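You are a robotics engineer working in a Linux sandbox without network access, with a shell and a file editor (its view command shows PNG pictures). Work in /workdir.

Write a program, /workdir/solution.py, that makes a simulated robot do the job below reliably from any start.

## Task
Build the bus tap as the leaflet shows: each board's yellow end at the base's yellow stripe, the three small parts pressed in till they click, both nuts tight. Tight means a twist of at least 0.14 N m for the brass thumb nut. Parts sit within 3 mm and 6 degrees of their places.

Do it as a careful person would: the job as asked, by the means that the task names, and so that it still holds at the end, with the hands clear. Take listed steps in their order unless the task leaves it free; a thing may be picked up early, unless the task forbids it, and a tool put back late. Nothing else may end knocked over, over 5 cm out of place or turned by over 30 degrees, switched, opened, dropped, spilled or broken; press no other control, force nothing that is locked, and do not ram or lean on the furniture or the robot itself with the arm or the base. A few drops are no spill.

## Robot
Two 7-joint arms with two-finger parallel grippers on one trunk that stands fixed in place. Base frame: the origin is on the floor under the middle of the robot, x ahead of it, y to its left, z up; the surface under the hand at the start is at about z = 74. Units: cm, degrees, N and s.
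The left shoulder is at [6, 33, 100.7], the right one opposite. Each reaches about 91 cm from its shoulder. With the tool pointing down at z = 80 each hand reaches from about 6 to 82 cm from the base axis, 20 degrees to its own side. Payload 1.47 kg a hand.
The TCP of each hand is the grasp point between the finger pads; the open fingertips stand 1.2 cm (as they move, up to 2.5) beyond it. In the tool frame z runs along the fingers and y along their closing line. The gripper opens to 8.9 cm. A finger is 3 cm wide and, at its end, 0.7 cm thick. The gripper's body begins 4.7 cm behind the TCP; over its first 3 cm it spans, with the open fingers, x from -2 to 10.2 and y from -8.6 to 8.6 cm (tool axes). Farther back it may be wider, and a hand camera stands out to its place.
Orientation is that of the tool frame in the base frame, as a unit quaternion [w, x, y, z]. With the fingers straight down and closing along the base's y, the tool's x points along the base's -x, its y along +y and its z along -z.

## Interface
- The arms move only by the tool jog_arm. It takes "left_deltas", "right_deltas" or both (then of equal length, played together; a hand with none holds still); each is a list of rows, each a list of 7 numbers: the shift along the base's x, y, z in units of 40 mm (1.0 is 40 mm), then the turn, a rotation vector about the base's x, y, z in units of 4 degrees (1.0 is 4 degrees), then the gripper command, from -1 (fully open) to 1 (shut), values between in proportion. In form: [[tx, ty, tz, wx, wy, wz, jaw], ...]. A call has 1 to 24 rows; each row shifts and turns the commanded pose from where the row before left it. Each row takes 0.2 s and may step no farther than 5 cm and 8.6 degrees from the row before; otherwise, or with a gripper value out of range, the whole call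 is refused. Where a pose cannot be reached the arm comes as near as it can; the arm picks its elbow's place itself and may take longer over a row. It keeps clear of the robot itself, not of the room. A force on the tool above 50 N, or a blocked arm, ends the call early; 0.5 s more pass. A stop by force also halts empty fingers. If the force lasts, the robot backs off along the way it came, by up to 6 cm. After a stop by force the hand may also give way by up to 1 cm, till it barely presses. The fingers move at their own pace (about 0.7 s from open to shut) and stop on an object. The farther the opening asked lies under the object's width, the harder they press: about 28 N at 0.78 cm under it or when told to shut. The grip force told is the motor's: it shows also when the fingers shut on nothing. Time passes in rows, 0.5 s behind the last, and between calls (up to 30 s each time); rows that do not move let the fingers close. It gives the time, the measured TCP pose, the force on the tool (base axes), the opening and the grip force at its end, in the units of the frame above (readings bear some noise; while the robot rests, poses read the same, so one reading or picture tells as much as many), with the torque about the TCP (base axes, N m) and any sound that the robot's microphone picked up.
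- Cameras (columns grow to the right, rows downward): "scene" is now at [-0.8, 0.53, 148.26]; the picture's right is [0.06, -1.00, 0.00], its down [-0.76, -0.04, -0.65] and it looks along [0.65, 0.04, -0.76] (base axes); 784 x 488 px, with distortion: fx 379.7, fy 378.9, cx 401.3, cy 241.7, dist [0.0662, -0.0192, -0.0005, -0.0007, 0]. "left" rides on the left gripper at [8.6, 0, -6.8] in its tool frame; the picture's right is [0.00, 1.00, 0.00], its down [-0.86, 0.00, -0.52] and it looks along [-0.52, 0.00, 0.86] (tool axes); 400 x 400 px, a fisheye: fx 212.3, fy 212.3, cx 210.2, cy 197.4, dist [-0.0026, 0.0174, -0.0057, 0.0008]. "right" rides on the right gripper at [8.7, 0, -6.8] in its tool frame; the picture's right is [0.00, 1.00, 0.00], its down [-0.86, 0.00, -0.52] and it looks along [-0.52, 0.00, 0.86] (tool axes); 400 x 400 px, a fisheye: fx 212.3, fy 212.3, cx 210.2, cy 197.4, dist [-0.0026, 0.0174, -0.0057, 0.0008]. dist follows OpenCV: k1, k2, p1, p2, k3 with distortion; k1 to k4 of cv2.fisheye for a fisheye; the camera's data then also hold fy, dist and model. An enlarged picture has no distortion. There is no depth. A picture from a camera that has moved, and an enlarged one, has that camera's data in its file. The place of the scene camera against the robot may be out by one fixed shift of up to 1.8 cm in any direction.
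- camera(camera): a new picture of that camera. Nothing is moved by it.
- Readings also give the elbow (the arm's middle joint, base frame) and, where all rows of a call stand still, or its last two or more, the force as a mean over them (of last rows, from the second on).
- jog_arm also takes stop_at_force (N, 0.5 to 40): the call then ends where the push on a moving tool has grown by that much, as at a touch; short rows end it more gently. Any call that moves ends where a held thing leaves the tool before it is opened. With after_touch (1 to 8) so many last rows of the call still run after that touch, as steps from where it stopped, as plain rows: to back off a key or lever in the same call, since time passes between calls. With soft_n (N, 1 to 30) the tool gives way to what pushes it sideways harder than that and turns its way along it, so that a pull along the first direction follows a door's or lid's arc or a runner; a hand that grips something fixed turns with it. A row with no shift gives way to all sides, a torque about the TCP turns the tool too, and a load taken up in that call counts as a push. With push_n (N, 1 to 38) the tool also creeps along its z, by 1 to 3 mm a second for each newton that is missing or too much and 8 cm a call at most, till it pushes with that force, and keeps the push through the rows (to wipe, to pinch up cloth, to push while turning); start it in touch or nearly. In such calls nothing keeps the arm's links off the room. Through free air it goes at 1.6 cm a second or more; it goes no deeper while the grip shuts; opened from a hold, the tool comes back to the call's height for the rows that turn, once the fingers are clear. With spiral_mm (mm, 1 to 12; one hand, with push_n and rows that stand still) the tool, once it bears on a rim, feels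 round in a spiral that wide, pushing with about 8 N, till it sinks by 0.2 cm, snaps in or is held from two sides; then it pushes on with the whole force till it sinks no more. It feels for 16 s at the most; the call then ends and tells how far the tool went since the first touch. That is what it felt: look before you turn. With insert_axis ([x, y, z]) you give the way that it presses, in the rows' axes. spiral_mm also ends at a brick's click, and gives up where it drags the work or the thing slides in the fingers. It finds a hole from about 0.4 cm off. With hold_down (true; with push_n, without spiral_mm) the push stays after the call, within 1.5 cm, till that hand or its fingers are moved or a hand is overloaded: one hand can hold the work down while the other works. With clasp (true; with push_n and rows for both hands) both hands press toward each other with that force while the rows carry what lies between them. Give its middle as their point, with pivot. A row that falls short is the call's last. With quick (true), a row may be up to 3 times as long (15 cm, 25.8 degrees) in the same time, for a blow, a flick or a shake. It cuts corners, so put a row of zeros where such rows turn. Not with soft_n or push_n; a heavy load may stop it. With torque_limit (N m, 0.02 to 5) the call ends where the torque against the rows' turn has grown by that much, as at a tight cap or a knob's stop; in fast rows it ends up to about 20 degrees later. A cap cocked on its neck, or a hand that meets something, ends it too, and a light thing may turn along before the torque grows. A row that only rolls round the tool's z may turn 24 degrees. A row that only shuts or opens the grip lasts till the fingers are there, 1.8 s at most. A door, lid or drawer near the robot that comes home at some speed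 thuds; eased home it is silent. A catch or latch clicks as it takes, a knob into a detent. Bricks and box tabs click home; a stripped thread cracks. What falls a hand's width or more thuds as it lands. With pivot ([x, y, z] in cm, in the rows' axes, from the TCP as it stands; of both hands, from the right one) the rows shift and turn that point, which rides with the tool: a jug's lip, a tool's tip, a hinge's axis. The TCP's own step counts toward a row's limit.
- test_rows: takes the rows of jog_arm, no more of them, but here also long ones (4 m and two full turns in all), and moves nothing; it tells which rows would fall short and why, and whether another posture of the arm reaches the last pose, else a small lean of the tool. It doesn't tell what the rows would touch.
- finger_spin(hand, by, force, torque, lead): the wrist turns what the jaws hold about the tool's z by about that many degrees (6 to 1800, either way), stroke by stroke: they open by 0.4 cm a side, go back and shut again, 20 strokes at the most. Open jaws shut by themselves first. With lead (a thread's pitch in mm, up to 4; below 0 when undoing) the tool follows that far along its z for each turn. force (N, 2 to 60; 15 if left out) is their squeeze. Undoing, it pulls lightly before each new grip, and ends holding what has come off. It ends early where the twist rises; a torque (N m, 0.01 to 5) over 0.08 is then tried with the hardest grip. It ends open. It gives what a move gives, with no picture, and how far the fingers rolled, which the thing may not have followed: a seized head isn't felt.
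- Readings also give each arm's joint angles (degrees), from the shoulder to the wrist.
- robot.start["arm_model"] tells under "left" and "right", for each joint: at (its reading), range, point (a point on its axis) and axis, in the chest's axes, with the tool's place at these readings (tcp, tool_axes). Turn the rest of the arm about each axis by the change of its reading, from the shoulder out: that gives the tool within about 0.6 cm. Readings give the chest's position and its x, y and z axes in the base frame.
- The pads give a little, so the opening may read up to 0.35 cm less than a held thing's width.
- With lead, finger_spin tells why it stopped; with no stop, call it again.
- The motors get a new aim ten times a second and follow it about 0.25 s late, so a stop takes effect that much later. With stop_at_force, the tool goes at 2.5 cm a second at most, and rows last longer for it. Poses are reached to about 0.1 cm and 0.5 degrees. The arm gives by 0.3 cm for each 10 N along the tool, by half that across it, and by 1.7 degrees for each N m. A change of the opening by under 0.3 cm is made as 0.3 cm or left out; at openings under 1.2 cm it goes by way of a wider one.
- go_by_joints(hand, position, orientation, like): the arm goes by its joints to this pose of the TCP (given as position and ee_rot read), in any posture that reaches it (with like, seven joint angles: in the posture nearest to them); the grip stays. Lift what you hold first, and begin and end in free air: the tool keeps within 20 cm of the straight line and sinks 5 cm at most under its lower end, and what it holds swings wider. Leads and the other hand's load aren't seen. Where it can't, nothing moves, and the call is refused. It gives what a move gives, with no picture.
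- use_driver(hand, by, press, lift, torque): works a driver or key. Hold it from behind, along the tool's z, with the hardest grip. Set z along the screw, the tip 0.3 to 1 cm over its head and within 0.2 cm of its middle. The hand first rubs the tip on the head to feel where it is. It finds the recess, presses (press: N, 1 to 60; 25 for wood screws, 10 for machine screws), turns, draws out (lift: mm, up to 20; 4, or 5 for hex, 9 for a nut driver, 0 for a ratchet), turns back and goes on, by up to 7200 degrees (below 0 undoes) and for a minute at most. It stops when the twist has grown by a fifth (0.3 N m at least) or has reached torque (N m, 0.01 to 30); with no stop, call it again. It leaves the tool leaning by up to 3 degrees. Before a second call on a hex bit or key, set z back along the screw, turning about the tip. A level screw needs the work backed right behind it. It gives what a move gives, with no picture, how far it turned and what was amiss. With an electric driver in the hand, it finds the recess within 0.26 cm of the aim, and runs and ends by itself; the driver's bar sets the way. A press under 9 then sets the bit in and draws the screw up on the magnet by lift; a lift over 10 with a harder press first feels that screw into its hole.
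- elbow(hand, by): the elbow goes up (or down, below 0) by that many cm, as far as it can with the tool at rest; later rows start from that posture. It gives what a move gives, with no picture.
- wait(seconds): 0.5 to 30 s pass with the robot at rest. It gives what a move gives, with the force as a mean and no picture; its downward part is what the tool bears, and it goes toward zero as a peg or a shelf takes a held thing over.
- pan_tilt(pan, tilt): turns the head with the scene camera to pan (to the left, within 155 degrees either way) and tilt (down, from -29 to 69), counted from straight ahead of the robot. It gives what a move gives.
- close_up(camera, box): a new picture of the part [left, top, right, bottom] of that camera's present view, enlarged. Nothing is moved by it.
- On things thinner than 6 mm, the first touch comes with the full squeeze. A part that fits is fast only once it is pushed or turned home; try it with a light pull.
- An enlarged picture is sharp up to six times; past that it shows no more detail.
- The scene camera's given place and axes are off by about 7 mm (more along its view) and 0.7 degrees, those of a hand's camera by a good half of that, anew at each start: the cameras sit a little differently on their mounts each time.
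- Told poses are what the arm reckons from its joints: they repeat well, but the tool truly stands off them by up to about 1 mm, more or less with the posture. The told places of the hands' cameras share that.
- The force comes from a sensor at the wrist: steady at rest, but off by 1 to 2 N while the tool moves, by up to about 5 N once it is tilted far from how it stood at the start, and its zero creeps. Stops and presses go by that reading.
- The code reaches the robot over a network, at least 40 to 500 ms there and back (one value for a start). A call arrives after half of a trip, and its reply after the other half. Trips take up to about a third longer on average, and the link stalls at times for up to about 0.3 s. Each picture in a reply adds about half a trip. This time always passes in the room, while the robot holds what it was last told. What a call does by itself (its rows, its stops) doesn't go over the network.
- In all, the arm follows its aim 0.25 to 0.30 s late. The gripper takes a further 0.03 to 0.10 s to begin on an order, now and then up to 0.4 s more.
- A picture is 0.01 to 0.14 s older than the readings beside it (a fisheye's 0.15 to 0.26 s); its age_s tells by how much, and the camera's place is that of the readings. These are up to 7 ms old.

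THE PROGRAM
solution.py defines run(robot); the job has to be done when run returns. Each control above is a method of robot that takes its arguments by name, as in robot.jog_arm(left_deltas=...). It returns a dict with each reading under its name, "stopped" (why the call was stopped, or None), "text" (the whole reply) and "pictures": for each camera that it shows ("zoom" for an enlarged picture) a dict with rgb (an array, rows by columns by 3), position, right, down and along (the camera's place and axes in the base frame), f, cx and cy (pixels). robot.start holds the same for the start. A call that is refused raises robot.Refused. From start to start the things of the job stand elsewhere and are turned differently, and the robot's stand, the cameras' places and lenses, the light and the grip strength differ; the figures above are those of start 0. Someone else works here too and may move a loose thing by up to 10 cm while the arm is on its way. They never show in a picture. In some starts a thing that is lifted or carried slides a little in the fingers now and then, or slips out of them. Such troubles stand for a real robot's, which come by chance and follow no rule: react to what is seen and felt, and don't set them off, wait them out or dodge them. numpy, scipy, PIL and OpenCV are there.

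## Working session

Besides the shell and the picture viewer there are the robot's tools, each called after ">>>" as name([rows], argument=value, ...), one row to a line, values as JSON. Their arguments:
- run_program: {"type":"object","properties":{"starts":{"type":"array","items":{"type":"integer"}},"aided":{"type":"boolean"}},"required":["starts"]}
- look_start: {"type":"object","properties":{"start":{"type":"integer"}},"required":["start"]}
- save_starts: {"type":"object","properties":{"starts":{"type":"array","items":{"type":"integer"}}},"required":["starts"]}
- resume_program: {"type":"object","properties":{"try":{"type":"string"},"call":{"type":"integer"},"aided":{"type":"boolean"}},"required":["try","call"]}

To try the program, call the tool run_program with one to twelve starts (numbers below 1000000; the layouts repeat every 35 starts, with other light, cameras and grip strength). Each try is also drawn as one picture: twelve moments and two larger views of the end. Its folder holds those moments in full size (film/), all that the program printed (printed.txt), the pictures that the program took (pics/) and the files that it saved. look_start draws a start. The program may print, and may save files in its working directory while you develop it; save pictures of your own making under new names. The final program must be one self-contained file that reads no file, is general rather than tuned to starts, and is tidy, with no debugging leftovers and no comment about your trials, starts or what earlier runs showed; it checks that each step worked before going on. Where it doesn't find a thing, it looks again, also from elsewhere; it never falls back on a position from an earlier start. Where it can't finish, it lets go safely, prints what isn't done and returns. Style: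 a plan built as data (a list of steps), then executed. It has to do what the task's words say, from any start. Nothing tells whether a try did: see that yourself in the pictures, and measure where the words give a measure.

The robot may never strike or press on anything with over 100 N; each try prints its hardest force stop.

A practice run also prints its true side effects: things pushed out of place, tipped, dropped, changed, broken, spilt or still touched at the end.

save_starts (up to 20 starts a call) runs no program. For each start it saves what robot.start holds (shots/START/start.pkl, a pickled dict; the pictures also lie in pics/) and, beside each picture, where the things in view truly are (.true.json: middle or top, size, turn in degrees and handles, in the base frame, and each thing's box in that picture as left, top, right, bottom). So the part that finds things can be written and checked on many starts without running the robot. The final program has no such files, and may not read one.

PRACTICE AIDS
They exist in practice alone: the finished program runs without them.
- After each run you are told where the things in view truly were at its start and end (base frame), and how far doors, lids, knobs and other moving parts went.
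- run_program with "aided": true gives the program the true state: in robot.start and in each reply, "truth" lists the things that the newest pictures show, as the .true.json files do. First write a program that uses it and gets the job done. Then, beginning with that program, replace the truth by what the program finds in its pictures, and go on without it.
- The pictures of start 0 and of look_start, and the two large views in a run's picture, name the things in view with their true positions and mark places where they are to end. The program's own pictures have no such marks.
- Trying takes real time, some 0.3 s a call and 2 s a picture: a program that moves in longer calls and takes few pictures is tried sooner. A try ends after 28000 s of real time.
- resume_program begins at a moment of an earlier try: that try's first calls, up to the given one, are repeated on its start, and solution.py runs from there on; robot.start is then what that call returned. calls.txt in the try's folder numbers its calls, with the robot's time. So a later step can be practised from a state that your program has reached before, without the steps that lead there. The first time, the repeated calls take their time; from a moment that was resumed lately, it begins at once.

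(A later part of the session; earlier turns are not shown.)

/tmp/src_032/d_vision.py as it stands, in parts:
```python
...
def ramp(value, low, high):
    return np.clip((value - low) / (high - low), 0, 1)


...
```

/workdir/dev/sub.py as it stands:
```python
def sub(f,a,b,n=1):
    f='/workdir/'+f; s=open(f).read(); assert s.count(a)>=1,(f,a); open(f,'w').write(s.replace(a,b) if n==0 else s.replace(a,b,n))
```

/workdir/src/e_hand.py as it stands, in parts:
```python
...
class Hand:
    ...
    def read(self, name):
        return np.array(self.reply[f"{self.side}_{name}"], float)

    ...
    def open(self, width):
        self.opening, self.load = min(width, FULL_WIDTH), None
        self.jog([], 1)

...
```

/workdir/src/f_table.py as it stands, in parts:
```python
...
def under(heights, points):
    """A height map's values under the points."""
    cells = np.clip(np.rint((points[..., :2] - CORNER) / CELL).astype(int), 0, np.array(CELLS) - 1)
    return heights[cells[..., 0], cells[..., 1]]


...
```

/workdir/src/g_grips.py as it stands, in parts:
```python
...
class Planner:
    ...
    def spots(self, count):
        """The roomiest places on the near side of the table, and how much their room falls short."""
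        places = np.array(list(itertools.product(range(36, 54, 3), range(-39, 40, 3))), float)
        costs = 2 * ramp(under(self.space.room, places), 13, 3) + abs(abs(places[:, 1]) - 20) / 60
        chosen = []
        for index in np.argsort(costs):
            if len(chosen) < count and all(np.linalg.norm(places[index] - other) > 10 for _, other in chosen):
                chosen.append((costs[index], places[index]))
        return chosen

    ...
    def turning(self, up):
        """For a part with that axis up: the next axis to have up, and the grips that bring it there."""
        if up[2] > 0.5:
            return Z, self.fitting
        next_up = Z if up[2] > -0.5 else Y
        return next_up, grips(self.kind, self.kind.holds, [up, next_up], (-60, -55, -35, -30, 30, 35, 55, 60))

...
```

```bash
cd /workdir; python3 - <<'EOF'
exec(open('/workdir/dev/sub.py').read())
g='src/g_grips.py'
sub(g,'next_up = Z if up[2] > -0.5 else Y','next_up = Z if up[2] > -0.5 else X')
sub(g,'''costs = 2 * ramp(under(self.space.room, places), 13, 3) + abs(abs(places[:, 1]) - 20) / 60''','''costs = (2 * ramp(under(self.space.room, places), 13, 3) + abs(abs(places[:, 1]) - 20) / 60
                 + 0.5 * ramp(places[:, 0], 46, 36))''')
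EOF
cd runs; grep -n "=====\|!!" 033_start111/log.txt | cut -c1-150; grep -n "track" 033_start111/log.txt | awk '{print $1,$(NF-5),$(NF-4),$(NF-3),$(NF-2),$(NF-1),$NF}' | awk 'NR%4==0' | head -0; awk '/===== tighten/{f=1} f' 033_start111/log.txt | cut -c1-250
```

```text
22:[34 t64 r114] ===== stack black board [0.  0.  0.6] False
44:[74 t138 r258] ===== plug_in blue module [-1.7   0.    1.88] False
64:[116 t221 r402] ===== plug_in red module [1.7  0.   1.88] False
84:[158 t296 r548] ===== stack spacer [-4.3   0.    1.96] False
106:[198 t367 r676] ===== stack spacer [4.3  0.   1.96] False
116:[237 t453 r811] !! carry_out the spacer did not come to rest as it should
117:[237 t453 r811] ===== stack spacer [4.3  0.   1.96] True
167:[310 t593 r1066] ===== stack green board [0.   0.   3.16] False
213:[391 t748 r1433] ===== plug_in purple plug [1.5  0.   4.44] False
239:[454 t876 r1679] ===== stack spacer [-4.3   0.    4.52] False
260:[492 t940 r1846] ===== stack spacer [4.3  0.   4.52] False
357:[676 t1305 r2529] ===== stack brown board [0.   0.   5.72] False
375:[714 t1374 r2678] ===== stack nut [4.3  2.   6.58] False
394:[757 t1492 r3127] ===== stack nut [-4.3  -2.    6.58] False
432:[845 t1649 r3400] !! measure_load the nut does not sit in the fingers as it should
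433:[845 t1649 r3400] !! line_up the nut does not sit in the fingers as it should
434:[845 t1649 r3400] !! carry_out the nut does not sit in the fingers as it should
435:[845 t1649 r3400] ===== stack nut [-4.3  -2.    6.58] True
526:[1009 t2002 r4128] ===== tighten nut [4.3  2.   6.58] False
534:[1028 t2149 r4889] !! carry_out the nut is not tight
535:[1028 t2149 r4889] ===== tighten nut [4.3  2.   6.58] False
542:[1046 t2237 r5432] !! carry_out the nut is not tight
543:[1046 t2237 r5432] ===== tighten nut [4.3  2.   6.58] False
555:[1073 t2350 r5810] ===== tighten nut [-4.3  -2.    6.58] False
[1009 t2002 r4128] ===== tighten nut [4.3  2.   6.58] False
[1018 t2018 r4148]   track 1018 far [0.01 0.14] 0.08 [0.99 0.53]   TRUE d[0.   0.19 0.15] yaw169.0 tilt1
[1021 t2092 r4547]      finger_spin left {'by': 1080, 'force': 15, 'torque': 0.07} [44.62, 7.56, 83.48] F [0.3, 0.1, 1.0] T [-0.01, 0.05, 0.01] w 3.1   ['fingers rolled: 1033.0']
[1022 t2103 r4599]      finger_spin left {'by': 1080, 'force': 15, 'torque': 0.07} [44.54, 7.57, 83.49] F [0.5, 0.2, 0.8] T [-0.03, 0.08, 0.01] w 3.1 the twist at the wrist rose to the torque asked for  ['fingers rolled: 2.0']
[1024 t2112 r4649]      finger_spin left {'by': 45, 'force': 60, 'torque': 0.2} [44.54, 7.6, 83.49] F [0.5, 0.3, 1.0] T [-0.04, 0.06, 0.01] w 3.1   ['fingers rolled: 45.0']
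[1025 t2126 r4741]      finger_spin left {'by': 45, 'force': 60, 'torque': 0.2} [44.57, 7.59, 83.53] F [0.6, 0.4, 1.0] T [-0.06, 0.08, 0.01] w 2.99   ['fingers rolled: 45.0']
[1026 t2133 r4793]      finger_spin left {'by': 45, 'force': 60, 'torque': 0.2} [44.52, 7.67, 83.49] F [0.5, 0.2, 0.8] T [-0.04, 0.07, 0.01] w 3.1   ['fingers rolled: 45.0']
[1027 t2147 r4886]      finger_spin left {'by': 45, 'force': 60, 'torque': 0.2} [44.53, 7.72, 83.5] F [0.3, 0.4, 1.0] T [-0.06, 0.04, 0.01] w 3.1   ['fingers rolled: 45.0']
[1028 t2149 r4889] !! carry_out the nut is not tight
[1028 t2149 r4889] ===== tighten nut [4.3  2.   6.58] False
[1037 t2164 r4914]   track 1037 far [0.21 0.07] -0.43 [0.99 0.51]   TRUE d[0.02 0.12 0.15] yaw169.0 tilt1
[1040 t2192 r5041]      finger_spin left {'by': 1080, 'force': 15, 'torque': 0.07} [44.45, 7.55, 83.75] F [0.3, -0.1, 1.0] T [0.0, 0.04, 0.01] w 3.13 the twist at the wrist rose to the torque asked for  ['fingers rolled: 182.0']
[1042 t2201 r5103]      finger_spin left {'by': 45, 'force': 60, 'torque': 0.2} [44.45, 7.59, 83.47] F [0.1, 0.3, 0.9] T [-0.06, 0.0, 0.01] w 3.1   ['fingers rolled: 45.0']
[1043 t2207 r5146]      finger_spin left {'by': 45, 'force': 60, 'torque': 0.2} [44.44, 7.61, 83.46] F [0.3, 0.2, 0.9] T [-0.03, 0.05, 0.01] w 3.1   ['fingers rolled: 45.0']
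[1044 t2222 r5313]      finger_spin left {'by': 45, 'force': 60, 'torque': 0.2} [44.36, 7.63, 83.5] F [0.0, 0.0, 0.9] T [-0.01, 0.01, 0.01] w 3.1   ['fingers rolled: 45.0']
[1045 t2235 r5428]      finger_spin left {'by': 45, 'force': 60, 'torque': 0.2} [44.19, 7.69, 83.52] F [0.2, 0.3, 0.9] T [-0.05, 0.03, 0.0] w 3.02 the twist at the wrist rose to the torque asked for  ['fingers rolled: 6.0']
[1046 t2237 r5432] !! carry_out the nut is not tight
[1046 t2237 r5432] ===== tighten nut [4.3  2.   6.58] False
[1053 t2262 r5490]   recognise base [1053]  0.81 [0.84 0.76]  [48.89  9.08 74.92]/[165.8   1.2   0.4]   TRUE d[-0.03 -0.11  0.04] yaw166.0 tilt1
[1056 t2272 r5516]   recognise base [1053, 1056]  0.74 [0.53 0.64]  [48.89  8.96 75.08]/[165.4   1.2   0.5]   TRUE d[-0.03 -0.   -0.12] yaw166.0 tilt1
[1056 t2272 r5516]   BASE ANEW [49.26  8.68 75.  ]/[168.8   1.6  -0.3] [48.89  8.96 75.08]/[165.4   1.2   0.5]   TRUE d[-0.03 -0.    0.07] yaw166.0 tilt1
[1061 t2286 r5539]   track 1061 far [-0.03  0.11] 0.03 [0.94 0.54]   TRUE d[-0.03  0.11  0.07] yaw166.0 tilt1
[1064 t2301 r5595]      finger_spin left {'by': 1080, 'force': 15, 'torque': 0.07} [44.04, 8.18, 83.91] F [0.3, 0.4, 1.4] T [-0.06, 0.05, 0.0] w 3.13 the twist at the wrist rose to the torque asked for  ['fingers rolled: 0.0']
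[1066 t2316 r5654]      finger_spin left {'by': 45, 'force': 60, 'torque': 0.2} [44.06, 8.18, 83.63] F [0.1, 0.4, 1.1] T [-0.07, 0.01, 0.0] w 3.13 the twist at the wrist rose to the torque asked for  ['fingers rolled: 1.0']
[1067 t2332 r5732]      finger_spin left {'by': 45, 'force': 60, 'torque': 0.2} [44.07, 8.19, 83.63] F [0.6, 0.7, 1.1] T [-0.1, 0.09, 0.0] w 3.13   ['fingers rolled: 45.0']
[1068 t2346 r5797]      finger_spin left {'by': 45, 'force': 60, 'torque': 0.2} [44.14, 8.13, 83.64] F [0.4, 0.3, 1.2] T [-0.06, 0.06, 0.0] w 3.13 the twist at the wrist rose to the torque asked for  ['fingers rolled: 1.0']
[1072 t2350 r5808]   track 1072 far [ 0.02 -0.01] -0.66 [0.96 0.78]   TRUE d[-0.01  0.1   0.07] yaw165.0 tilt1
[1073 t2350 r5810]    merit seating 1073 0.65 [0.77 0.36] [4.31 2.02 6.61]/[ 0.1 -0.2 -1.3]   TRUE d[-0.06  0.07 -0.  ] yaw-90.0 tilt1
[1073 t2350 r5810]   seating 0.03
[1073 t2350 r5810] ===== tighten nut [-4.3  -2.    6.58] False
[1082 t2366 r5836]   track 1082 far [-0.03 -0.04] 0.1 [0.9  0.94]   TRUE d[-0.05  0.08  0.07] yaw165.0 tilt1
[1085 t2431 r6113]      finger_spin left {'by': 1080, 'force': 15, 'torque': 0.07} [53.47, 10.03, 83.85] F [0.9, 0.5, 0.8] T [-0.08, 0.14, 0.0] w 3.13   ['fingers rolled: 1080.0']
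[1086 t2466 r6255]      finger_spin left {'by': 1080, 'force': 15, 'torque': 0.07} [53.54, 10.32, 83.71] F [0.9, 0.8, 1.3] T [-0.12, 0.13, 0.0] w 3.17 the twist at the wrist rose to the torque asked for  ['fingers rolled: 329.0']
[1088 t2474 r6295]      finger_spin left {'by': 45, 'force': 60, 'torque': 0.2} [53.58, 10.3, 83.7] F [0.6, 0.9, 1.1] T [-0.14, 0.09, 0.0] w 3.13   ['fingers rolled: 45.0']
[1089 t2487 r6352]      finger_spin left {'by': 45, 'force': 60, 'torque': 0.2} [53.59, 10.32, 83.7] F [1.0, 1.1, 1.4] T [-0.16, 0.14, 0.0] w 3.13 the twist at the wrist rose to the torque asked for  ['fingers rolled: 1.0']
[1090 t2500 r6406]      finger_spin left {'by': 45, 'force': 60, 'torque': 0.2} [53.59, 10.31, 83.69] F [0.8, 0.8, 0.8] T [-0.12, 0.11, 0.0] w 3.13 the twist at the wrist rose to the torque asked for  ['fingers rolled: 1.0']
[1094 t2505 r6413]   track 1094 far [-0.03 -0.41] 1.82 [0.98 1.  ]   TRUE d[-0.09 -0.01  0.07] yaw167.0 tilt1
[1095 t2505 r6415]    merit seating 1095 0.84 [0.85 0.84] [-4.28 -2.    6.6 ]/[ 0.1 -0.3 -0.7]   TRUE d[-0.05 -0.03 -0.05] yaw49.0 tilt1
[1095 t2505 r6415]   seating 0.02
[1098 t2512 r6424] end
```

```bash
cd /workdir/runs; f=033_start111/log.txt; sed -n 106,116p $f | cut -c1-200; echo ...; sed -n 117,166p $f | grep -v "recognise.*\] *\(scene\)\? 0\.[0-6]" | grep -v "off press\|push_n\|track" | cut -c1-170 | head -24; echo ...; sed -n 394,434p $f | grep -v "recognise.*\] *\(scene\)\? 0\.[0-6]" | cut -c1-200 | tail -22
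```

```text
[198 t367 r676] ===== stack spacer [4.3  0.   1.96] False
[203 t375 r692]   recognise spacer [203] scene 0.85 [0.86 0.83]  [ 71.27 -15.92  75.14]/[103.3  -0.1  -0.3]   TRUE d[-0.27  0.02  0.26] yaw103.0 tilt0
[206 t382 r700]   recognise spacer [206]  0.90 [0.86 0.99]  [ 71.09 -15.84  75.18]/[103.2  -0.2  -0. ]   TRUE d[-0.09 -0.06  0.22] yaw103.0 tilt0
[210 t392 r713]   recognise spacer [206, 210]  0.86 [0.76 0.94]  [ 71.04 -15.81  75.34]/[103.4  -0.1   0.2]   TRUE d[-0.04 -0.09  0.06] yaw103.0 tilt0
[210 t392 r718]   plan right stage cost 2.35 w1.0 o2.2 gc0.38 [ 70.66 -15.91  76.99] yaw-167 tilt15 -> [36.28 23.72 76.74] yaw-45 tilt15 4.2s
[215 t407 r736]    merit pick 215 0.81 [0.73 0.99] [ 71.16 -15.83  75.34]/[-76.8   0.1  -0.2]   TRUE d[-0.16 -0.07  0.06] yaw103.0 tilt0
[222 t419 r752]   picked 1.01 offset [0.02 0.   0.1 ] [ 54.  56. -52.  89.  58.  47. -30.]
[226 t433 r780]      jog_arm right {'stop_at_force': 3} [36.34, 23.81, 76.88] F [0.2, 0.4, 0.3] T [-0.09, 0.02, 0.03] w 1.01 stopped in row 11 (right hand): the force on the tool changed by as much as
[234 t447 r802]   recognise spacer [234]  0.92 [0.89 0.98]  [36.14 24.03 75.03]/[45.   0.5 -0.1]   TRUE d[-0.04 -0.03  0.17] yaw-135.0 tilt0
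[237 t453 r811]   recognise spacer [234, 237]  0.64 [0.51 0.91]  [36.08 23.98 75.04]/[47.6  0.1 -0.2]   TRUE d[0.02 0.02 0.16] yaw-135.0 tilt0
[237 t453 r811] !! carry_out the spacer did not come to rest as it should
...
[237 t453 r811] ===== stack spacer [4.3  0.   1.96] True
[244 t464 r830]    merit seating 244 0.27 [0.38 0.  ] [ 4.32 -0.02  1.86]/[ 2.2 -1.5 -1.1]   TRUE d[ 8.51 -1.13  0.36] yaw-7.0 tilt1
[244 t464 r830]   seating inf
[247 t468 r837]   recognise spacer [247]  0.77 [0.81 0.85]  [52.22  9.84 75.59]/[ 58.6 -76.3 117.7]   TRUE d[ 2.28 -2.04  1.51] yaw-7.0 tilt1
[247 t468 r837]   recognise spacer [247]  0.80 [0.82 0.76]  [50.8  11.08 75.77]/[-88.9 -64.4 172.2]   TRUE d[ 3.7  -3.28  1.33] yaw-7.0 tilt1
[247 t468 r838]   recognise spacer [247]  0.70 [0.73 0.64]  [51.06 10.8  76.34]/[148.8 -90.  -65.9]   TRUE d[ 3.44 -3.    0.76] yaw-7.0 tilt1
[247 t468 r842]   recognise spacer [247]  0.81 [0.8 0.9]  [54.52 14.8  82.58]/[68.5 30.9 10.4]   TRUE d[-0.02 -7.   -5.48] yaw-7.0 tilt1
[247 t468 r842]   from hand [50.3   8.34 75.76] ['[54.52 14.8  82.58]/[68.5 30.9 10.4]', '[50.8  11.08 75.77]/[-88.9 -64.4 172.2]']
[253 t481 r857]   recognise spacer [253]  0.79 [0.7 1. ]  [50.94 11.41 75.22]/[-84.5 -79.8 167.6]   TRUE d[ 3.56 -3.61  1.88] yaw-7.0 tilt1
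[261 t504 r889]   recognise spacer [261] scene 0.84 [0.82 0.88]  [36.2  23.85 75.09]/[45.2 -0.4  0.1]   TRUE d[-0.1   0.15  0.11] yaw-135.0 tilt0
[264 t508 r895]   recognise spacer [264]  0.96 [0.94 0.99]  [36.35 24.17 74.96]/[ 44.8 -10.6  -3.2]   TRUE d[-0.25 -0.17  0.24] yaw-135.0 tilt0
[270 t520 r912]   recognise spacer [270] scene 0.85 [0.88 0.78]  [58.83 -5.94 75.13]/[163.8   0.4  -0.2]   TRUE d[-0.23  0.04  0.27] yaw-16.0 tilt0
[273 t526 r920]   recognise spacer [273]  0.96 [0.95 0.98]  [58.74 -5.87 75.2 ]/[164.   -0.6   0.1]   TRUE d[-0.14 -0.03  0.2 ] yaw-16.0 tilt0
[276 t532 r930]   recognise spacer [273, 276]  0.89 [0.81 0.91]  [58.72 -5.88 75.33]/[164.2  -0.5   0.2]   TRUE d[-0.12 -0.02  0.07] yaw-16.0 tilt0
[276 t532 r930]   plan left FINAL cost 1.06 w5.2 o6.4 gc0.00 [58.74 -5.88 77.27] yaw164 tilt1 -> [45.95  8.91 78.78] yaw172 tilt2 0.1s
[284 t550 r952]    merit pick 284 0.78 [0.74 0.86] [58.62 -6.05 75.33]/[163.9  -0.5   0.2]   TRUE d[-0.02  0.15  0.07] yaw-16.0 tilt0
[291 t562 r967]   picked 5.11 offset [0.03 0.   0.03] [ 53.  50. -25.  75.  22.  60.   9.]
[296 t568 r984]   load 296 moved [-0.01  0.14 -0.02] [-0.   0.2  0.1] [0.72 0.66]   TRUE d[0.07 0.1  0.09] yaw-8.0 tilt2
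[299 t573 r992]   lined up: off [ 0.06 -0.02  0.03] [0.2 0.1 0. ] [ 68.   9. -36. 129.   6.  43.  19.]
[310 t593 r1066]    merit seating 310 0.83 [0.86 0.76] [4.3  0.02 1.99]/[-0.1 -0.9  0.1]   TRUE d[-0.01  0.1   0.13] yaw-8.0 tilt1
[310 t593 r1066]   seating 0.03
...
[757 t1492 r3127] ===== stack nut [-4.3  -2.    6.58] False
[762 t1499 r3142]   recognise nut [762] scene 0.87 [0.9  0.82]  [67.86  8.37 74.62]/[11.3 -0.1  0. ]   TRUE d[-0.36 -0.07  0.28] yaw85.0 tilt0
[765 t1506 r3151]   recognise nut [765]  0.84 [0.77 1.  ]  [67.6   8.59 74.79]/[ 80.2 -10.5   0. ]   TRUE d[-0.1  -0.29  0.11] yaw85.0 tilt0
[773 t1528 r3187]   recognise nut [773] scene 0.81 [0.79 0.86]  [56.33 11.32 75.  ]/[ -95.1  -70.6 -180. ]   TRUE d[11.17 -3.02 -0.1 ] yaw85.0 tilt0
[774 t1528 r3189]   recognise nut [774] scene 0.77 [0.68 0.98]  [51.65 11.82 74.93]/[ -89.7  -90.  -178.4]   TRUE d[-6.85 -4.42  6.97] yaw67.0 tilt1
[798 t1560 r3256]   recognise nut [798]  0.96 [1.   0.93]  [67.97  8.7  74.45]/[ 65.4 -19.7   0. ]   TRUE d[-0.47 -0.4   0.45] yaw85.0 tilt0
[798 t1560 r3256]   recognise nut [798]  0.98 [1.   0.94]  [56.55 10.63 74.94]/[ -8.4 -74.5 180. ]   TRUE d[10.95 -2.33 -0.04] yaw85.0 tilt0
[798 t1560 r3256]   from hand [72.  -4.  73.9] ['[56.55 10.63 74.94]/[ -8.4 -74.5 180. ]', '[67.97  8.7  74.45]/[ 65.4 -19.7   0. ]']
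[807 t1575 r3279]   recognise nut [807]  0.81 [0.73 1.  ]  [67.55  8.38 75.04]/[18. -0. -0.]   TRUE d[-0.05 -0.08 -0.14] yaw85.0 tilt0
[817 t1600 r3319]   from hand [ 72.  -28.   73.9] []
[822 t1609 r3333]   recognise nut [822]  0.90 [0.92 0.86]  [67.67  8.16 74.6 ]/[-84.9  -0.1   0. ]   TRUE d[-0.17  0.14  0.3 ] yaw85.0 tilt0
[822 t1609 r3333]   recognise nut [822]  0.83 [0.76 1.  ]  [56.41  9.76 74.91]/[ -10.5  -63.4 -180. ]   TRUE d[11.09 -1.46 -0.01] yaw85.0 tilt0
[822 t1609 r3334]   recognise nut [822]  0.85 [0.78 1.  ]  [56.43  9.77 74.92]/[ -10.9  -64.3 -180. ]   TRUE d[11.07 -1.47 -0.02] yaw85.0 tilt0
[822 t1609 r3334]   from hand [72.  22.  73.9] ['[67.67  8.16 74.6 ]/[-84.9  -0.1   0. ]', '[56.43  9.77 74.92]/[ -10.9  -64.3 -180. ]']
[828 t1620 r3350]   recognise nut [825, 828]  0.71 [0.64 0.72]  [67.52  8.38 74.93]/[-2.6 -0.   0.1]   TRUE d[-0.02 -0.08 -0.03] yaw85.0 tilt0
[828 t1620 r3350]   plan left FINAL cost 0.80 w2.1 o3.3 gc0.00 [67.52  8.38 76.93] yaw62 tilt0 -> [53.86  9.91 83.71] yaw171 tilt2 0.4s
[833 t1629 r3361]    merit pick 833 0.70 [0.62 0.9 ] [67.56  8.42 74.93]/[61.4 -0.1 -0. ]   TRUE d[-0.06 -0.12 -0.03] yaw85.0 tilt0
[840 t1641 r3379]   picked 2.05 offset [-0.03  0.   -0.04] [  37.   51.  -22.   73.   19.   59. -106.]
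[843 t1646 r3393]   track 843 far [-0.03 -0.02] 0.77 [0.92 0.95]   TRUE d[-0.09  0.07  0.15] yaw171.0 tilt1
[845 t1649 r3400] !! measure_load the nut does not sit in the fingers as it should
[845 t1649 r3400] !! line_up the nut does not sit in the fingers as it should
[845 t1649 r3400] !! carry_out the nut does not sit in the fingers as it should
```

```bash
cd /workdir; wc -l src/*.py; cat src/h_job.py
```

```text
   93 src/a_geometry.py
  128 src/b_shape.py
  176 src/c_parts.py
  390 src/d_vision.py
  287 src/e_hand.py
  210 src/f_table.py
  155 src/g_grips.py
  496 src/h_job.py
 1935 total
# ---------------------------------------------------------------- finding things

TABLE = 74.0
PLAUSIBLE, CONVINCING = 0.5, 0.65         # the least merits of a part that is expected, and of one that is sought
CALIBRATION_VIEWS = ((30, -25, 0), (110, 28, 0), (200, 0, 22), (290, 10, -22))      # yaw, pitch, roll
SWEEP = list(itertools.product((72, 48), (-4, -28, 22, 44)))                        # where the hands look again


class Bench:
    """The robot at its table: it looks about, and keeps what is known of the table and the assembly."""

    def __init__(self, robot):
        self.hands = [Hand(robot, side) for side in ("left", "right")]
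        self.head = Head(robot)
        self.table, self.base, self.fitted = TABLE, None, []
        self.overview = self.space = None
        self.shunned = []             # tool poses that led to trouble
        self.mirages = []             # kinds and places that a hand's look did not bear out

    def assembly(self, without=None):
        """The base with what is fitted to it, in its own frame."""
        parts = [(BASE, np.eye(4)), *self.fitted]
        return sum((kind.shape.moved(pose) for kind, pose in parts if kind is not without), Shape())

    def work(self):
        return Kind("base", self.assembly(), "yellow")

    def map_space(self, kind=None, pose=None):
        """Map what is in the hands' way, leaving out the part that is to be taken."""
        self.overview.correction = self.head.correction
        work = None if self.base is None else self.assembly().moved(self.base)
        wanted = self.overview.silhouette(kind.shape, pose, 0.6) if kind else None
        self.space = Space(self.overview, self.table, self.shunned, work, wanted)

    def park(self, hand):
        if self.space and hand.away and not self.space.travel(hand, hand.home):
            hand.go(self.space.lifted(hand, hand.pose))
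        hand.go_home()

    def make_way(self, but=None):
        for hand in self.hands:
            if hand is not but and hand.away:
                self.park(hand)

    def move(self, hand, goal):
        """Bring a hand to or over the goal, with the other one out of its way."""
        self.make_way(but=hand)
        if not self.space.travel(hand, goal):
            self.park(hand)
            if not self.space.travel(hand, goal):
                self.shunned.append(goal)
                raise Trouble(f"the {hand.side} hand finds no way to where it should go")

    def survey(self):
        for hand in self.hands:
            self.park(hand)
        self.overview = self.head.look(WORK_AREA, self.table)
        self.map_space()

    def view_of(self, point, radius, slant, hands=None, unlike=None):
        """A hand looks at a point; returns the hand and the view, which are None if no hand gets there."""
        best = self.space.viewpoint(hands or self.hands, point, max(20, 2.4 * radius), slant, unlike)
        if not best:
            return None, None
        _, hand, pose = best
        self.move(hand, pose)
        return hand, hand.look(point, radius)

    def past_work(self, view, without=None):
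        """The view, knowing that the assembly is in the way."""
        return view if self.base is None else view.past(self.assembly(without).moved(self.base))

    def inspect(self, kind, rough, spread=1.5):
        """Measure the kind near a rough pose from two sides; returns its pose, or None if it isn't there."""
        radius = 0.55 * kind.size + spread + 0.8
        foot = apply(rough, kind.shape.corners)[:, 2].min()
        level = foot if foot > self.table + 0.7 else self.table
        hand, first = self.view_of(rough[:3, 3], radius, 12)
        if not hand:
            return None
        score, pose = recognise(kind, [self.past_work(first)], rough[:3, 3], level, spread)
        if score < PLAUSIBLE:
            return None
        hand, second = self.view_of(pose[:3, 3], radius - spread / 2, 35, [hand], first)
        if not hand:
            return None
        score, pose = recognise(kind, [self.past_work(first), self.past_work(second)], pose[:3, 3], level, 1.2)
        return pose if score > CONVINCING else None

    def seen_from_head(self, kind):
        """Where the overview may show the kind: first the places that a closer look bears out."""
        barred = leaflets(self.overview, self.table) | self.overview.silhouette(self.assembly(), self.base, -0.3)
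        doubtful = []
        for rough in candidates(kind, self.overview, self.table, barred)[:14]:
            self.make_way()
            close = self.head.look(ring(*rough[:2, 3], 11, 4), rough[2, 3])
            score, pose = recognise(kind, [close], rough[:3, 3], self.table, 1.2)
            if (abs(apply(inverse(self.base), pose[:3, 3])[:2]) < [7.5, 4.5]).all():
                continue
            if score > CONVINCING and not any(other is kind and np.linalg.norm(place - pose[:3, 3]) < 3
                                              for other, place in self.mirages):
                yield pose
            else:
                doubtful.append((score, pose))
        yield from (pose for _, pose in sorted(doubtful, key=lambda result: -result[0])[:4])

    def seen_from_hand(self, kind, point, radius, levels):
        """Where a hand's look round a point shows the kind resting at one of the levels."""
        hand, view = self.view_of(np.array(point), radius, 12)
        if not hand:
            return []
        view, barred = self.past_work(view), np.zeros(view.rgb.shape[:2], bool)
        for other, pose in self.fitted:
            if other is kind:
                barred |= view.silhouette(kind.shape, self.base @ pose, 0.1)
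        results = [recognise(kind, [view], rough[:3, 3], level, 1.0) for level in levels
                   for rough in candidates(kind, view, level, barred)[:4]
                   if under(self.space.fixed, rough[:3, 3]) < self.table + BATTERY_HEIGHT + 1
                   and (level == self.table or np.linalg.norm(rough[:2, 3] - point[:2]) < radius)]
        return [pose for score, pose in sorted(results, key=lambda result: -result[0])[:2] if score > CONVINCING]

    def loose_parts(self, kind, dropped):
        """The poses of the loose parts of a kind, one by one; one that was dropped may lie on the assembly."""
        def measured(roughs, learn=False):
            for rough in roughs:
                pose = self.inspect(kind, rough)
                if pose is None:
                    self.mirages.append((kind, rough[:3, 3]))
                    continue
                if learn:
                    self.head.learn(self.overview, rough[:3, 3], pose[:3, 3])
                yield pose

        if dropped:
            deck = max([0] + [pose[2, 3] + BOARD for other, pose in self.fitted if other in BOARDS])
            levels = self.base[2, 3] + np.unique([0, deck, deck + 1.2, deck + SPACER, SHORT_POST])
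            yield from measured(self.seen_from_hand(kind, apply(self.base, deck * Z), 11, levels))
        yield from measured(self.seen_from_head(kind), learn=True)
        for x, y in SWEEP:
            yield from measured(self.seen_from_hand(kind, (x, y, self.table), 16, [self.table]))

    def find_base(self):
        """Find the base, and learn from it how the cameras sit and how high the table is."""
        self.survey()
        for rough in candidates(BASE, self.overview, self.table, leaflets(self.overview, self.table))[:2]:
            near, far = sorted(self.hands, key=lambda hand: -hand.sign * rough[1, 3])
            first = self.sight_base(near, rough)
            second = self.sight_base(far, first[-1][1]) if len(first) >= 3 else []
            if len(second) >= 3:
                height = np.mean([camera_correction(sightings)[1][2, 3] for sightings in (first, second)])
                far.correction, _ = camera_correction(second, height)
                near.correction, self.base = camera_correction(first, height)
                self.table = height - PLATE - 0.1
                self.head.learn(self.overview, rough[:3, 3], self.base[:3, 3])
                return
        raise Trouble("the base was not found")

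    def sight_base(self, hand, pose):
        """Look at the base from several sides; returns the views, each with the pose that it shows."""
        sightings = []
        for yaw, pitch, roll in CALIBRATION_VIEWS:
            middle = apply(pose, [0, 0, 2])
            attitudes = [turn(Z, hand.sign * (yaw + more)) @ DOWN @ turn(Y, share * pitch) @ turn(X, share * roll)
                         for share in (1, -1, 0) for more in (0, -30, 30)]
            best = cheapest([(rank / 3, hand.facing(middle, 25, attitude)) for rank, attitude in enumerate(attitudes)],
                            lambda tool: self.space.effort(hand, self.space.lifted(hand, tool), hand.width))
            if not best:
                continue
            self.move(hand, best[1])
            view = hand.look(middle, 10 if sightings else 12)
            guesses = [pose @ turn(Z, angle) for angle in range(-12, 13, 3)]
            starts = [start for _, start in search(BASE.shape, guesses, [view], 1.5 if sightings else 4)[:2]]
            seen = best_fit(BASE.shape, starts, [view], (2, 2, 2), (5, 5, 10))
            if merit(BASE, seen, [view]) > CONVINCING:
                sightings.append((view, seen))
                pose = seen
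        return sightings

    def check_base(self):
        """Make sure from the overview that the base is where it was, else measure it anew."""
        work = self.work()
        guesses = [self.base @ turn(Z, angle) for angle in (0, -6, 6)]
        score, seen = search(work.shape, guesses, [self.overview], 2.0)[0]
        if score > 0.5 and gap(seen, self.base)[0] < 0.8 and gap(seen, self.base)[1] < 3:
            return
        former, self.base = self.base, None
        try:
            for rough in candidates(work, self.overview, self.table, leaflets(self.overview, self.table))[:3]:
                self.base = self.inspect(work, rough)
                if self.base is not None:
                    return self.map_space()
            raise Trouble("the base was not found")
        finally:
            self.base = former if self.base is None else self.base

    def track(self, view, board=None, far=False):
        """Measure the base anew, and the board that takes a plug; returns the frame in which places count."""
        views, starts = [self.past_work(view, without=BASE)], [self.base]
        if far:
            guesses = [self.base @ turn(Z, angle) for angle in np.arange(-6, 7, 1.5)]
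            starts += [start for _, start in search(BASE.shape, guesses, views, 1.2)[:3]]
        base = best_fit(BASE.shape, starts, views, (0.5, 0.5, 0.003) if far else (0.02, 0.02, 0.003),
                        (0.02, 0.02, 3 if far else 0.1), (0.2, 0.5) if far else (0.15,))
        if far and merit(BASE, base, views) < CONVINCING and not (
                self.fitted and merit(self.work(), base, [view]) > PLAUSIBLE):
            raise Trouble("the base is no longer where it was")
        self.base = base
        if board is None:
            return base
        nominal = next(pose for kind, pose in self.fitted if kind is board)
        views = [self.past_work(view, without=board)]
        seen = best_fit(board.shape, [base @ nominal], views, (0.03, 0.03, 0.003), (0.02, 0.02, 0.5), (0.2,))
        return seen @ inverse(nominal)


# ---------------------------------------------------------------- the job

SLIDE_FORCE, SNAP_FORCE, NUT_TORQUE = 7, 24, 0.2
SEATED, ON_THREAD = 0.25, 0.7             # how high over its seat the tool may stand, by touch
ATTEMPTS = 10


@dataclass
class Step:
    """An action on a part, the part's place on the base, and the board that it plugs into."""
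    action: object
    kind: Kind
    place: tuple
    board: Kind = None
    begun: bool = False              # whether a hand has had the part


class Builder(Bench):
    """Fetches and fits the parts."""

    @property
    def down(self):
        return -self.base[:3, 2]

    def approach(self, hand, tool, opening):
        """Bring the open fingers in line with a grip, a little short of it."""
        before = tool @ shift(z=-5)
        hand.open(opening)
        self.move(hand, before)
        if hand.feel(before, step=1.0):
            self.shunned.append(tool)
            raise Trouble(f"the {hand.side} hand met something on its way down")

    def pick(self, transfer, kind):
        """Take the part, after a last look at it."""
        hand, grip, start = transfer.hand, transfer.grip, transfer.start
        self.approach(hand, start @ grip.pose, grip.opening)
        view = hand.look(start[:3, 3], 0.55 * kind.size + 1.2)
        pose = best_fit(kind.shape, [start], [view], (0.2, 0.2, 0.003), (0.1, 0.1, 2), (0.25,))
        if merit(kind, pose, [view]) < PLAUSIBLE:
            raise Trouble(f"the {kind.name} is no longer where it was")
        tool = (frame(start[:3, :3], pose[:3, 3]) if kind.round else pose) @ grip.pose
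        hand.go(tool @ shift(z=-2.5))
        if hand.feel(tool):
            hand.go(hand.pose @ shift(z=-0.1))
        else:
            hand.settle(tool, 0.06)
        if gap(hand.pose, tool)[0] < 0.4:
            hand.shut()
        if abs(hand.width - grip.width) > 0.35:
            self.shunned += [tool, tool @ turn(Z, 180)]
            hand.open(grip.opening)
            hand.go(hand.pose @ shift(z=-3))
            raise Trouble(f"the fingers did not get hold of the {kind.name}")
        offset = apply(inverse(hand.pose), tool[:3, 3]) * [1, 0, 1]
        hand.load = Load(kind, shift(*offset) @ inverse(grip.pose), grip.width)
        hand.jog(way(hand.pose, shift(z=2.5) @ hand.pose, step=0.7))

    def release(self, hand):
        """Open the fingers a little, and draw them back along the tool."""
        if hand.opening == 0:
            hand.open(hand.width + 0.8)
        hand.jog(way(hand.pose, hand.pose @ shift(z=-3.5), step=0.8), 1)

    def put_down(self, hand, end):
        """Set the held part down so that it rests at the end pose."""
        tool = end @ inverse(hand.load.pose)
        self.move(hand, tool)
        if not hand.feel(shift(z=0.7) @ tool):
            hand.feel(shift(z=-0.3) @ tool, force=3, step=0.1)
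        self.release(hand)

    def free_hands(self):
        """Put down what a hand still holds, where there is room."""
        for hand in self.hands:
            if hand.load:
                self.put_down(hand, Planner(self.space, [hand], hand.load.kind).refuge(hand))
            elif hand.opening == 0:
                self.release(hand)

    def fetch(self, step):
        """Get the part into a hand with the grip that fits it; returns the hand and the part's seat."""
        kind = step.kind
        goals = ways_round(kind, self.base @ shift(*step.place), Z)
        for pose in self.loose_parts(kind, dropped=step.begun):
            for moves in range(5):
                self.map_space(kind, pose)
                transfer = Planner(self.space, self.hands, kind).plan(pose, goals, moves > 0)
                if not transfer:
                    break
                self.pick(transfer, kind)
                step.begun = True
                if transfer.final:
                    return transfer.hand, inverse(self.base) @ transfer.end
                self.put_down(transfer.hand, transfer.end)
                pose = self.inspect(kind, transfer.end)
                if pose is None:
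                    raise Trouble(f"the {kind.name} did not come to rest as it should")
        raise Trouble(f"no {kind.name} was found where a hand can take it")

    def straddle(self, step, rise):
        """Put open fingers round a part that sits so high over its seat; returns the hand and its seated pose."""
        hand, grip, tool = Planner(self.space, self.hands, step.kind).in_place(self.base @ shift(*step.place))
        on_base = inverse(self.base) @ tool
        self.approach(hand, tool, grip.opening)
        self.track(hand.look(apply(self.base, 3 * Z), 10), far=True)
        seated = self.base @ on_base
        hand.go(seated @ shift(z=-2.5))
        if hand.feel(seated @ shift(z=-rise)):
            self.shunned.append(tool)
            hand.go(hand.pose @ shift(z=-3))
            raise Trouble(f"the fingers met something beside the {step.kind.name}")
        return hand, seated

    def line_up(self, hand, step, seat, lift):
        """Hold the part just over its seat, by what the hand's camera shows; returns the seated tool pose."""
        load = hand.load

        def over(work, height):
            return work @ shift(z=height) @ seat @ inverse(load.pose)

        def past_load(view):
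            return view.past(load.kind.shape.moved(hand.pose @ load.pose))

        self.move(hand, over(self.base, max(lift, TALL_POST - seat[2, 3]) + 2.5))
        work = self.track(past_load(hand.look(apply(self.base, 3 * Z), 9.5)), far=True)
        for _ in range(4):
            if hand.feel(over(work, lift)):
                hand.go(shift(z=0.5) @ hand.pose)
            view = hand.look(apply(hand.pose, load.pose[:3, 3]), 0.5 * load.kind.size + 3.5)
            hand.measure_load(view)
            work = self.track(past_load(view), step.board)
            distance, angle = gap(hand.pose, over(work, lift))
            if distance < 0.25 and angle < 2:
                hand.settle(over(work, lift))
                return over(work, 0)
        raise Trouble(f"the {load.kind.name} can't be lined up over its place")

    def short_of(self, hand, seated):
        """How far the tool stands over its seated pose."""
        return (seated[:3, 3] - hand.pose[:3, 3]) @ self.down

    def slide_down(self, hand, seated, within):
        """Lower a part down the posts; returns whether it came that near to its seat."""
        for again in (False, True):
            before = np.inf
            if again:
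                hand.seek(SLIDE_FORCE + 2, self.down)
            while within - 0.2 < self.short_of(hand, seated) < before - 0.15:
                before = self.short_of(hand, seated)
                hand.press(SLIDE_FORCE, self.down)
            if self.short_of(hand, seated) < within:
                return True
        return False

    def click_in(self, hand, seated):
        """Press a plug into its socket, feeling round for it if need be; returns whether it went home."""
        for enter in (hand.press, hand.seek):
            enter(SLIDE_FORCE + 2, self.down)
            if hand.press(SNAP_FORCE, self.down) or self.short_of(hand, seated) < SEATED:
                return True
        return False

    def seating(self, step, hands=None):
        """Look at a part's place; returns how high over it the part sits, which is infinite if it isn't there."""
        kind, seat = step.kind, shift(*step.place)
        hand, view = self.view_of(apply(self.base, step.place), 10, 38, hands)
        if not hand:
            raise Trouble("no hand can get a view of the assembly")
        seat = self.track(view.past(kind.shape.moved(self.base @ seat)), step.board, far=True) @ seat
        view = self.past_work(hand.look(seat[:3, 3], 0.55 * kind.size + 2), without=NUT)
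        starts = [seat @ shift(z=rise) for rise in (0, 0.3, 0.6, 0.9)]
        pose = best_fit(kind.shape, starts, [view], (0.03, 0.03, 0.3), (2, 2, 2), (0.25,))
        error = inverse(seat) @ pose
        there = (merit(kind, pose, [view]) > PLAUSIBLE and np.linalg.norm(error[:2, 3]) < 0.25
                 and angle_between(error[:3, 2], Z) < 5 and error[2, 3] > -0.6)
        return max(error[2, 3], 0) if there else np.inf

    def insert(self, step, lift, drive):
        """Fetch a part, line it up at that height and drive it home; returns the hand, which still holds it."""
        hand, seat = self.fetch(step)
        for _ in range(3):
            seated = self.line_up(hand, step, seat, lift)
            if drive(hand, seated):
                return hand
            rise = max(0.3, lift - self.short_of(hand, seated))
            hand.jog(way(hand.pose, shift(*-rise * self.down) @ hand.pose, step=0.4), 1)
        self.shunned.append(seated)
        raise Trouble(f"the {step.kind.name} does not go into its place")

    def install(self, step, lift, drive, force, within=0.45):
        """Fit a part, let go and check it; one that an earlier attempt has left near its seat is pressed home."""
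        rise = self.seating(step) if step.begun else np.inf
        if rise > 1.0:
            hand = self.insert(step, lift, drive)
        else:
            hand, _ = self.straddle(step, rise)
            hand.shut()
            hand.press(force, self.down)
        if step.kind is NUT:
            hand.spin(720, 15, 0.07)
        else:
            hand.press(2, self.down, 5)
        self.release(hand)
        if self.seating(step, [hand]) > within:
            raise Trouble(f"the {step.kind.name} is not seated")
        self.fitted.append((step.kind, shift(*step.place)))

    def stack(self, step):
        """Thread a board, a spacer or a nut onto the posts."""
        lift = TALL_POST + 0.4 + step.kind.height(Z) - step.place[2]
        within = ON_THREAD if step.kind is NUT else SEATED
        self.install(step, lift, functools.partial(self.slide_down, within=within), SLIDE_FORCE, within + 0.2)

    def plug_in(self, step):
        self.install(step, 1.1, self.click_in, SNAP_FORCE)

    def tighten(self, step):
        """Run a nut down its post, then turn it with a fresh, deep grip till the full twist is felt twice."""
        hand, seated = self.straddle(step, 0.35)
        stopped = any(hand.spin(1080, 15, 0.07) for _ in range(4))
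        if stopped:
            hand.feel(shift(*self.short_of(hand, seated) * self.down) @ hand.pose, step=0.1)
        tight = stopped and 2 in itertools.accumulate(hand.spin(45, 60, NUT_TORQUE) for _ in range(4))
        self.release(hand)
        if not tight or self.seating(step, [hand]) > 0.45:
            raise Trouble("the nut is not tight")

    def carry_out(self, step):
        self.free_hands()
        self.survey()
        self.check_base()
        step.action(self, step)

    def finish(self):
        self.free_hands()
        for hand in self.hands:
            self.park(hand)


def plan():
    """The leaflet's steps."""
    low, middle, top = STANDOFF + np.arange(3) * (BOARD + SPACER)        # the undersides of the three boards
    plug, spacer, nut = SOCKET_TOP + 0.3, BOARD + SPACER / 2, BOARD + 0.7
    return [
        Step(Builder.stack, BLACK, (0, 0, low)),
        Step(Builder.plug_in, BLUE, (-MODULE_X, 0, low + plug), BLACK),
        Step(Builder.plug_in, RED, (MODULE_X, 0, low + plug), BLACK),
        Step(Builder.stack, BAR, (-POST_X, 0, low + spacer)),
        Step(Builder.stack, BAR, (POST_X, 0, low + spacer)),
        Step(Builder.stack, GREEN, (0, 0, middle)),
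        Step(Builder.plug_in, PURPLE, (PURPLE_X, 0, middle + plug), GREEN),
        Step(Builder.stack, BAR, (-POST_X, 0, middle + spacer)),
        Step(Builder.stack, BAR, (POST_X, 0, middle + spacer)),
        Step(Builder.stack, BROWN, (0, 0, top)),
        Step(Builder.stack, NUT, (POST_X, POST_Y, top + nut)),
        Step(Builder.stack, NUT, (-POST_X, -POST_Y, top + nut)),
        Step(Builder.tighten, NUT, (POST_X, POST_Y, top + nut)),
        Step(Builder.tighten, NUT, (-POST_X, -POST_Y, top + nut)),
    ]


def persevere(action, *arguments):
    """Try an action till it works; returns whether it did."""
    for _ in range(ATTEMPTS):
        try:
            action(*arguments)
            return True
        except Exception as trouble:
            print(f"Trouble: {trouble}.")
    return False


def run(robot):
    builder, steps = Builder(robot), plan()
    if persevere(builder.find_base):
        while steps and persevere(builder.carry_out, steps[0]):
            steps.pop(0)
    persevere(builder.finish)
    missing = ", ".join(f"{step.action.__name__.replace('_', ' ')} ({step.kind.name})" for step in steps)
    print(f"Not done: {missing}." if steps else "The bus tap is built.")
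```

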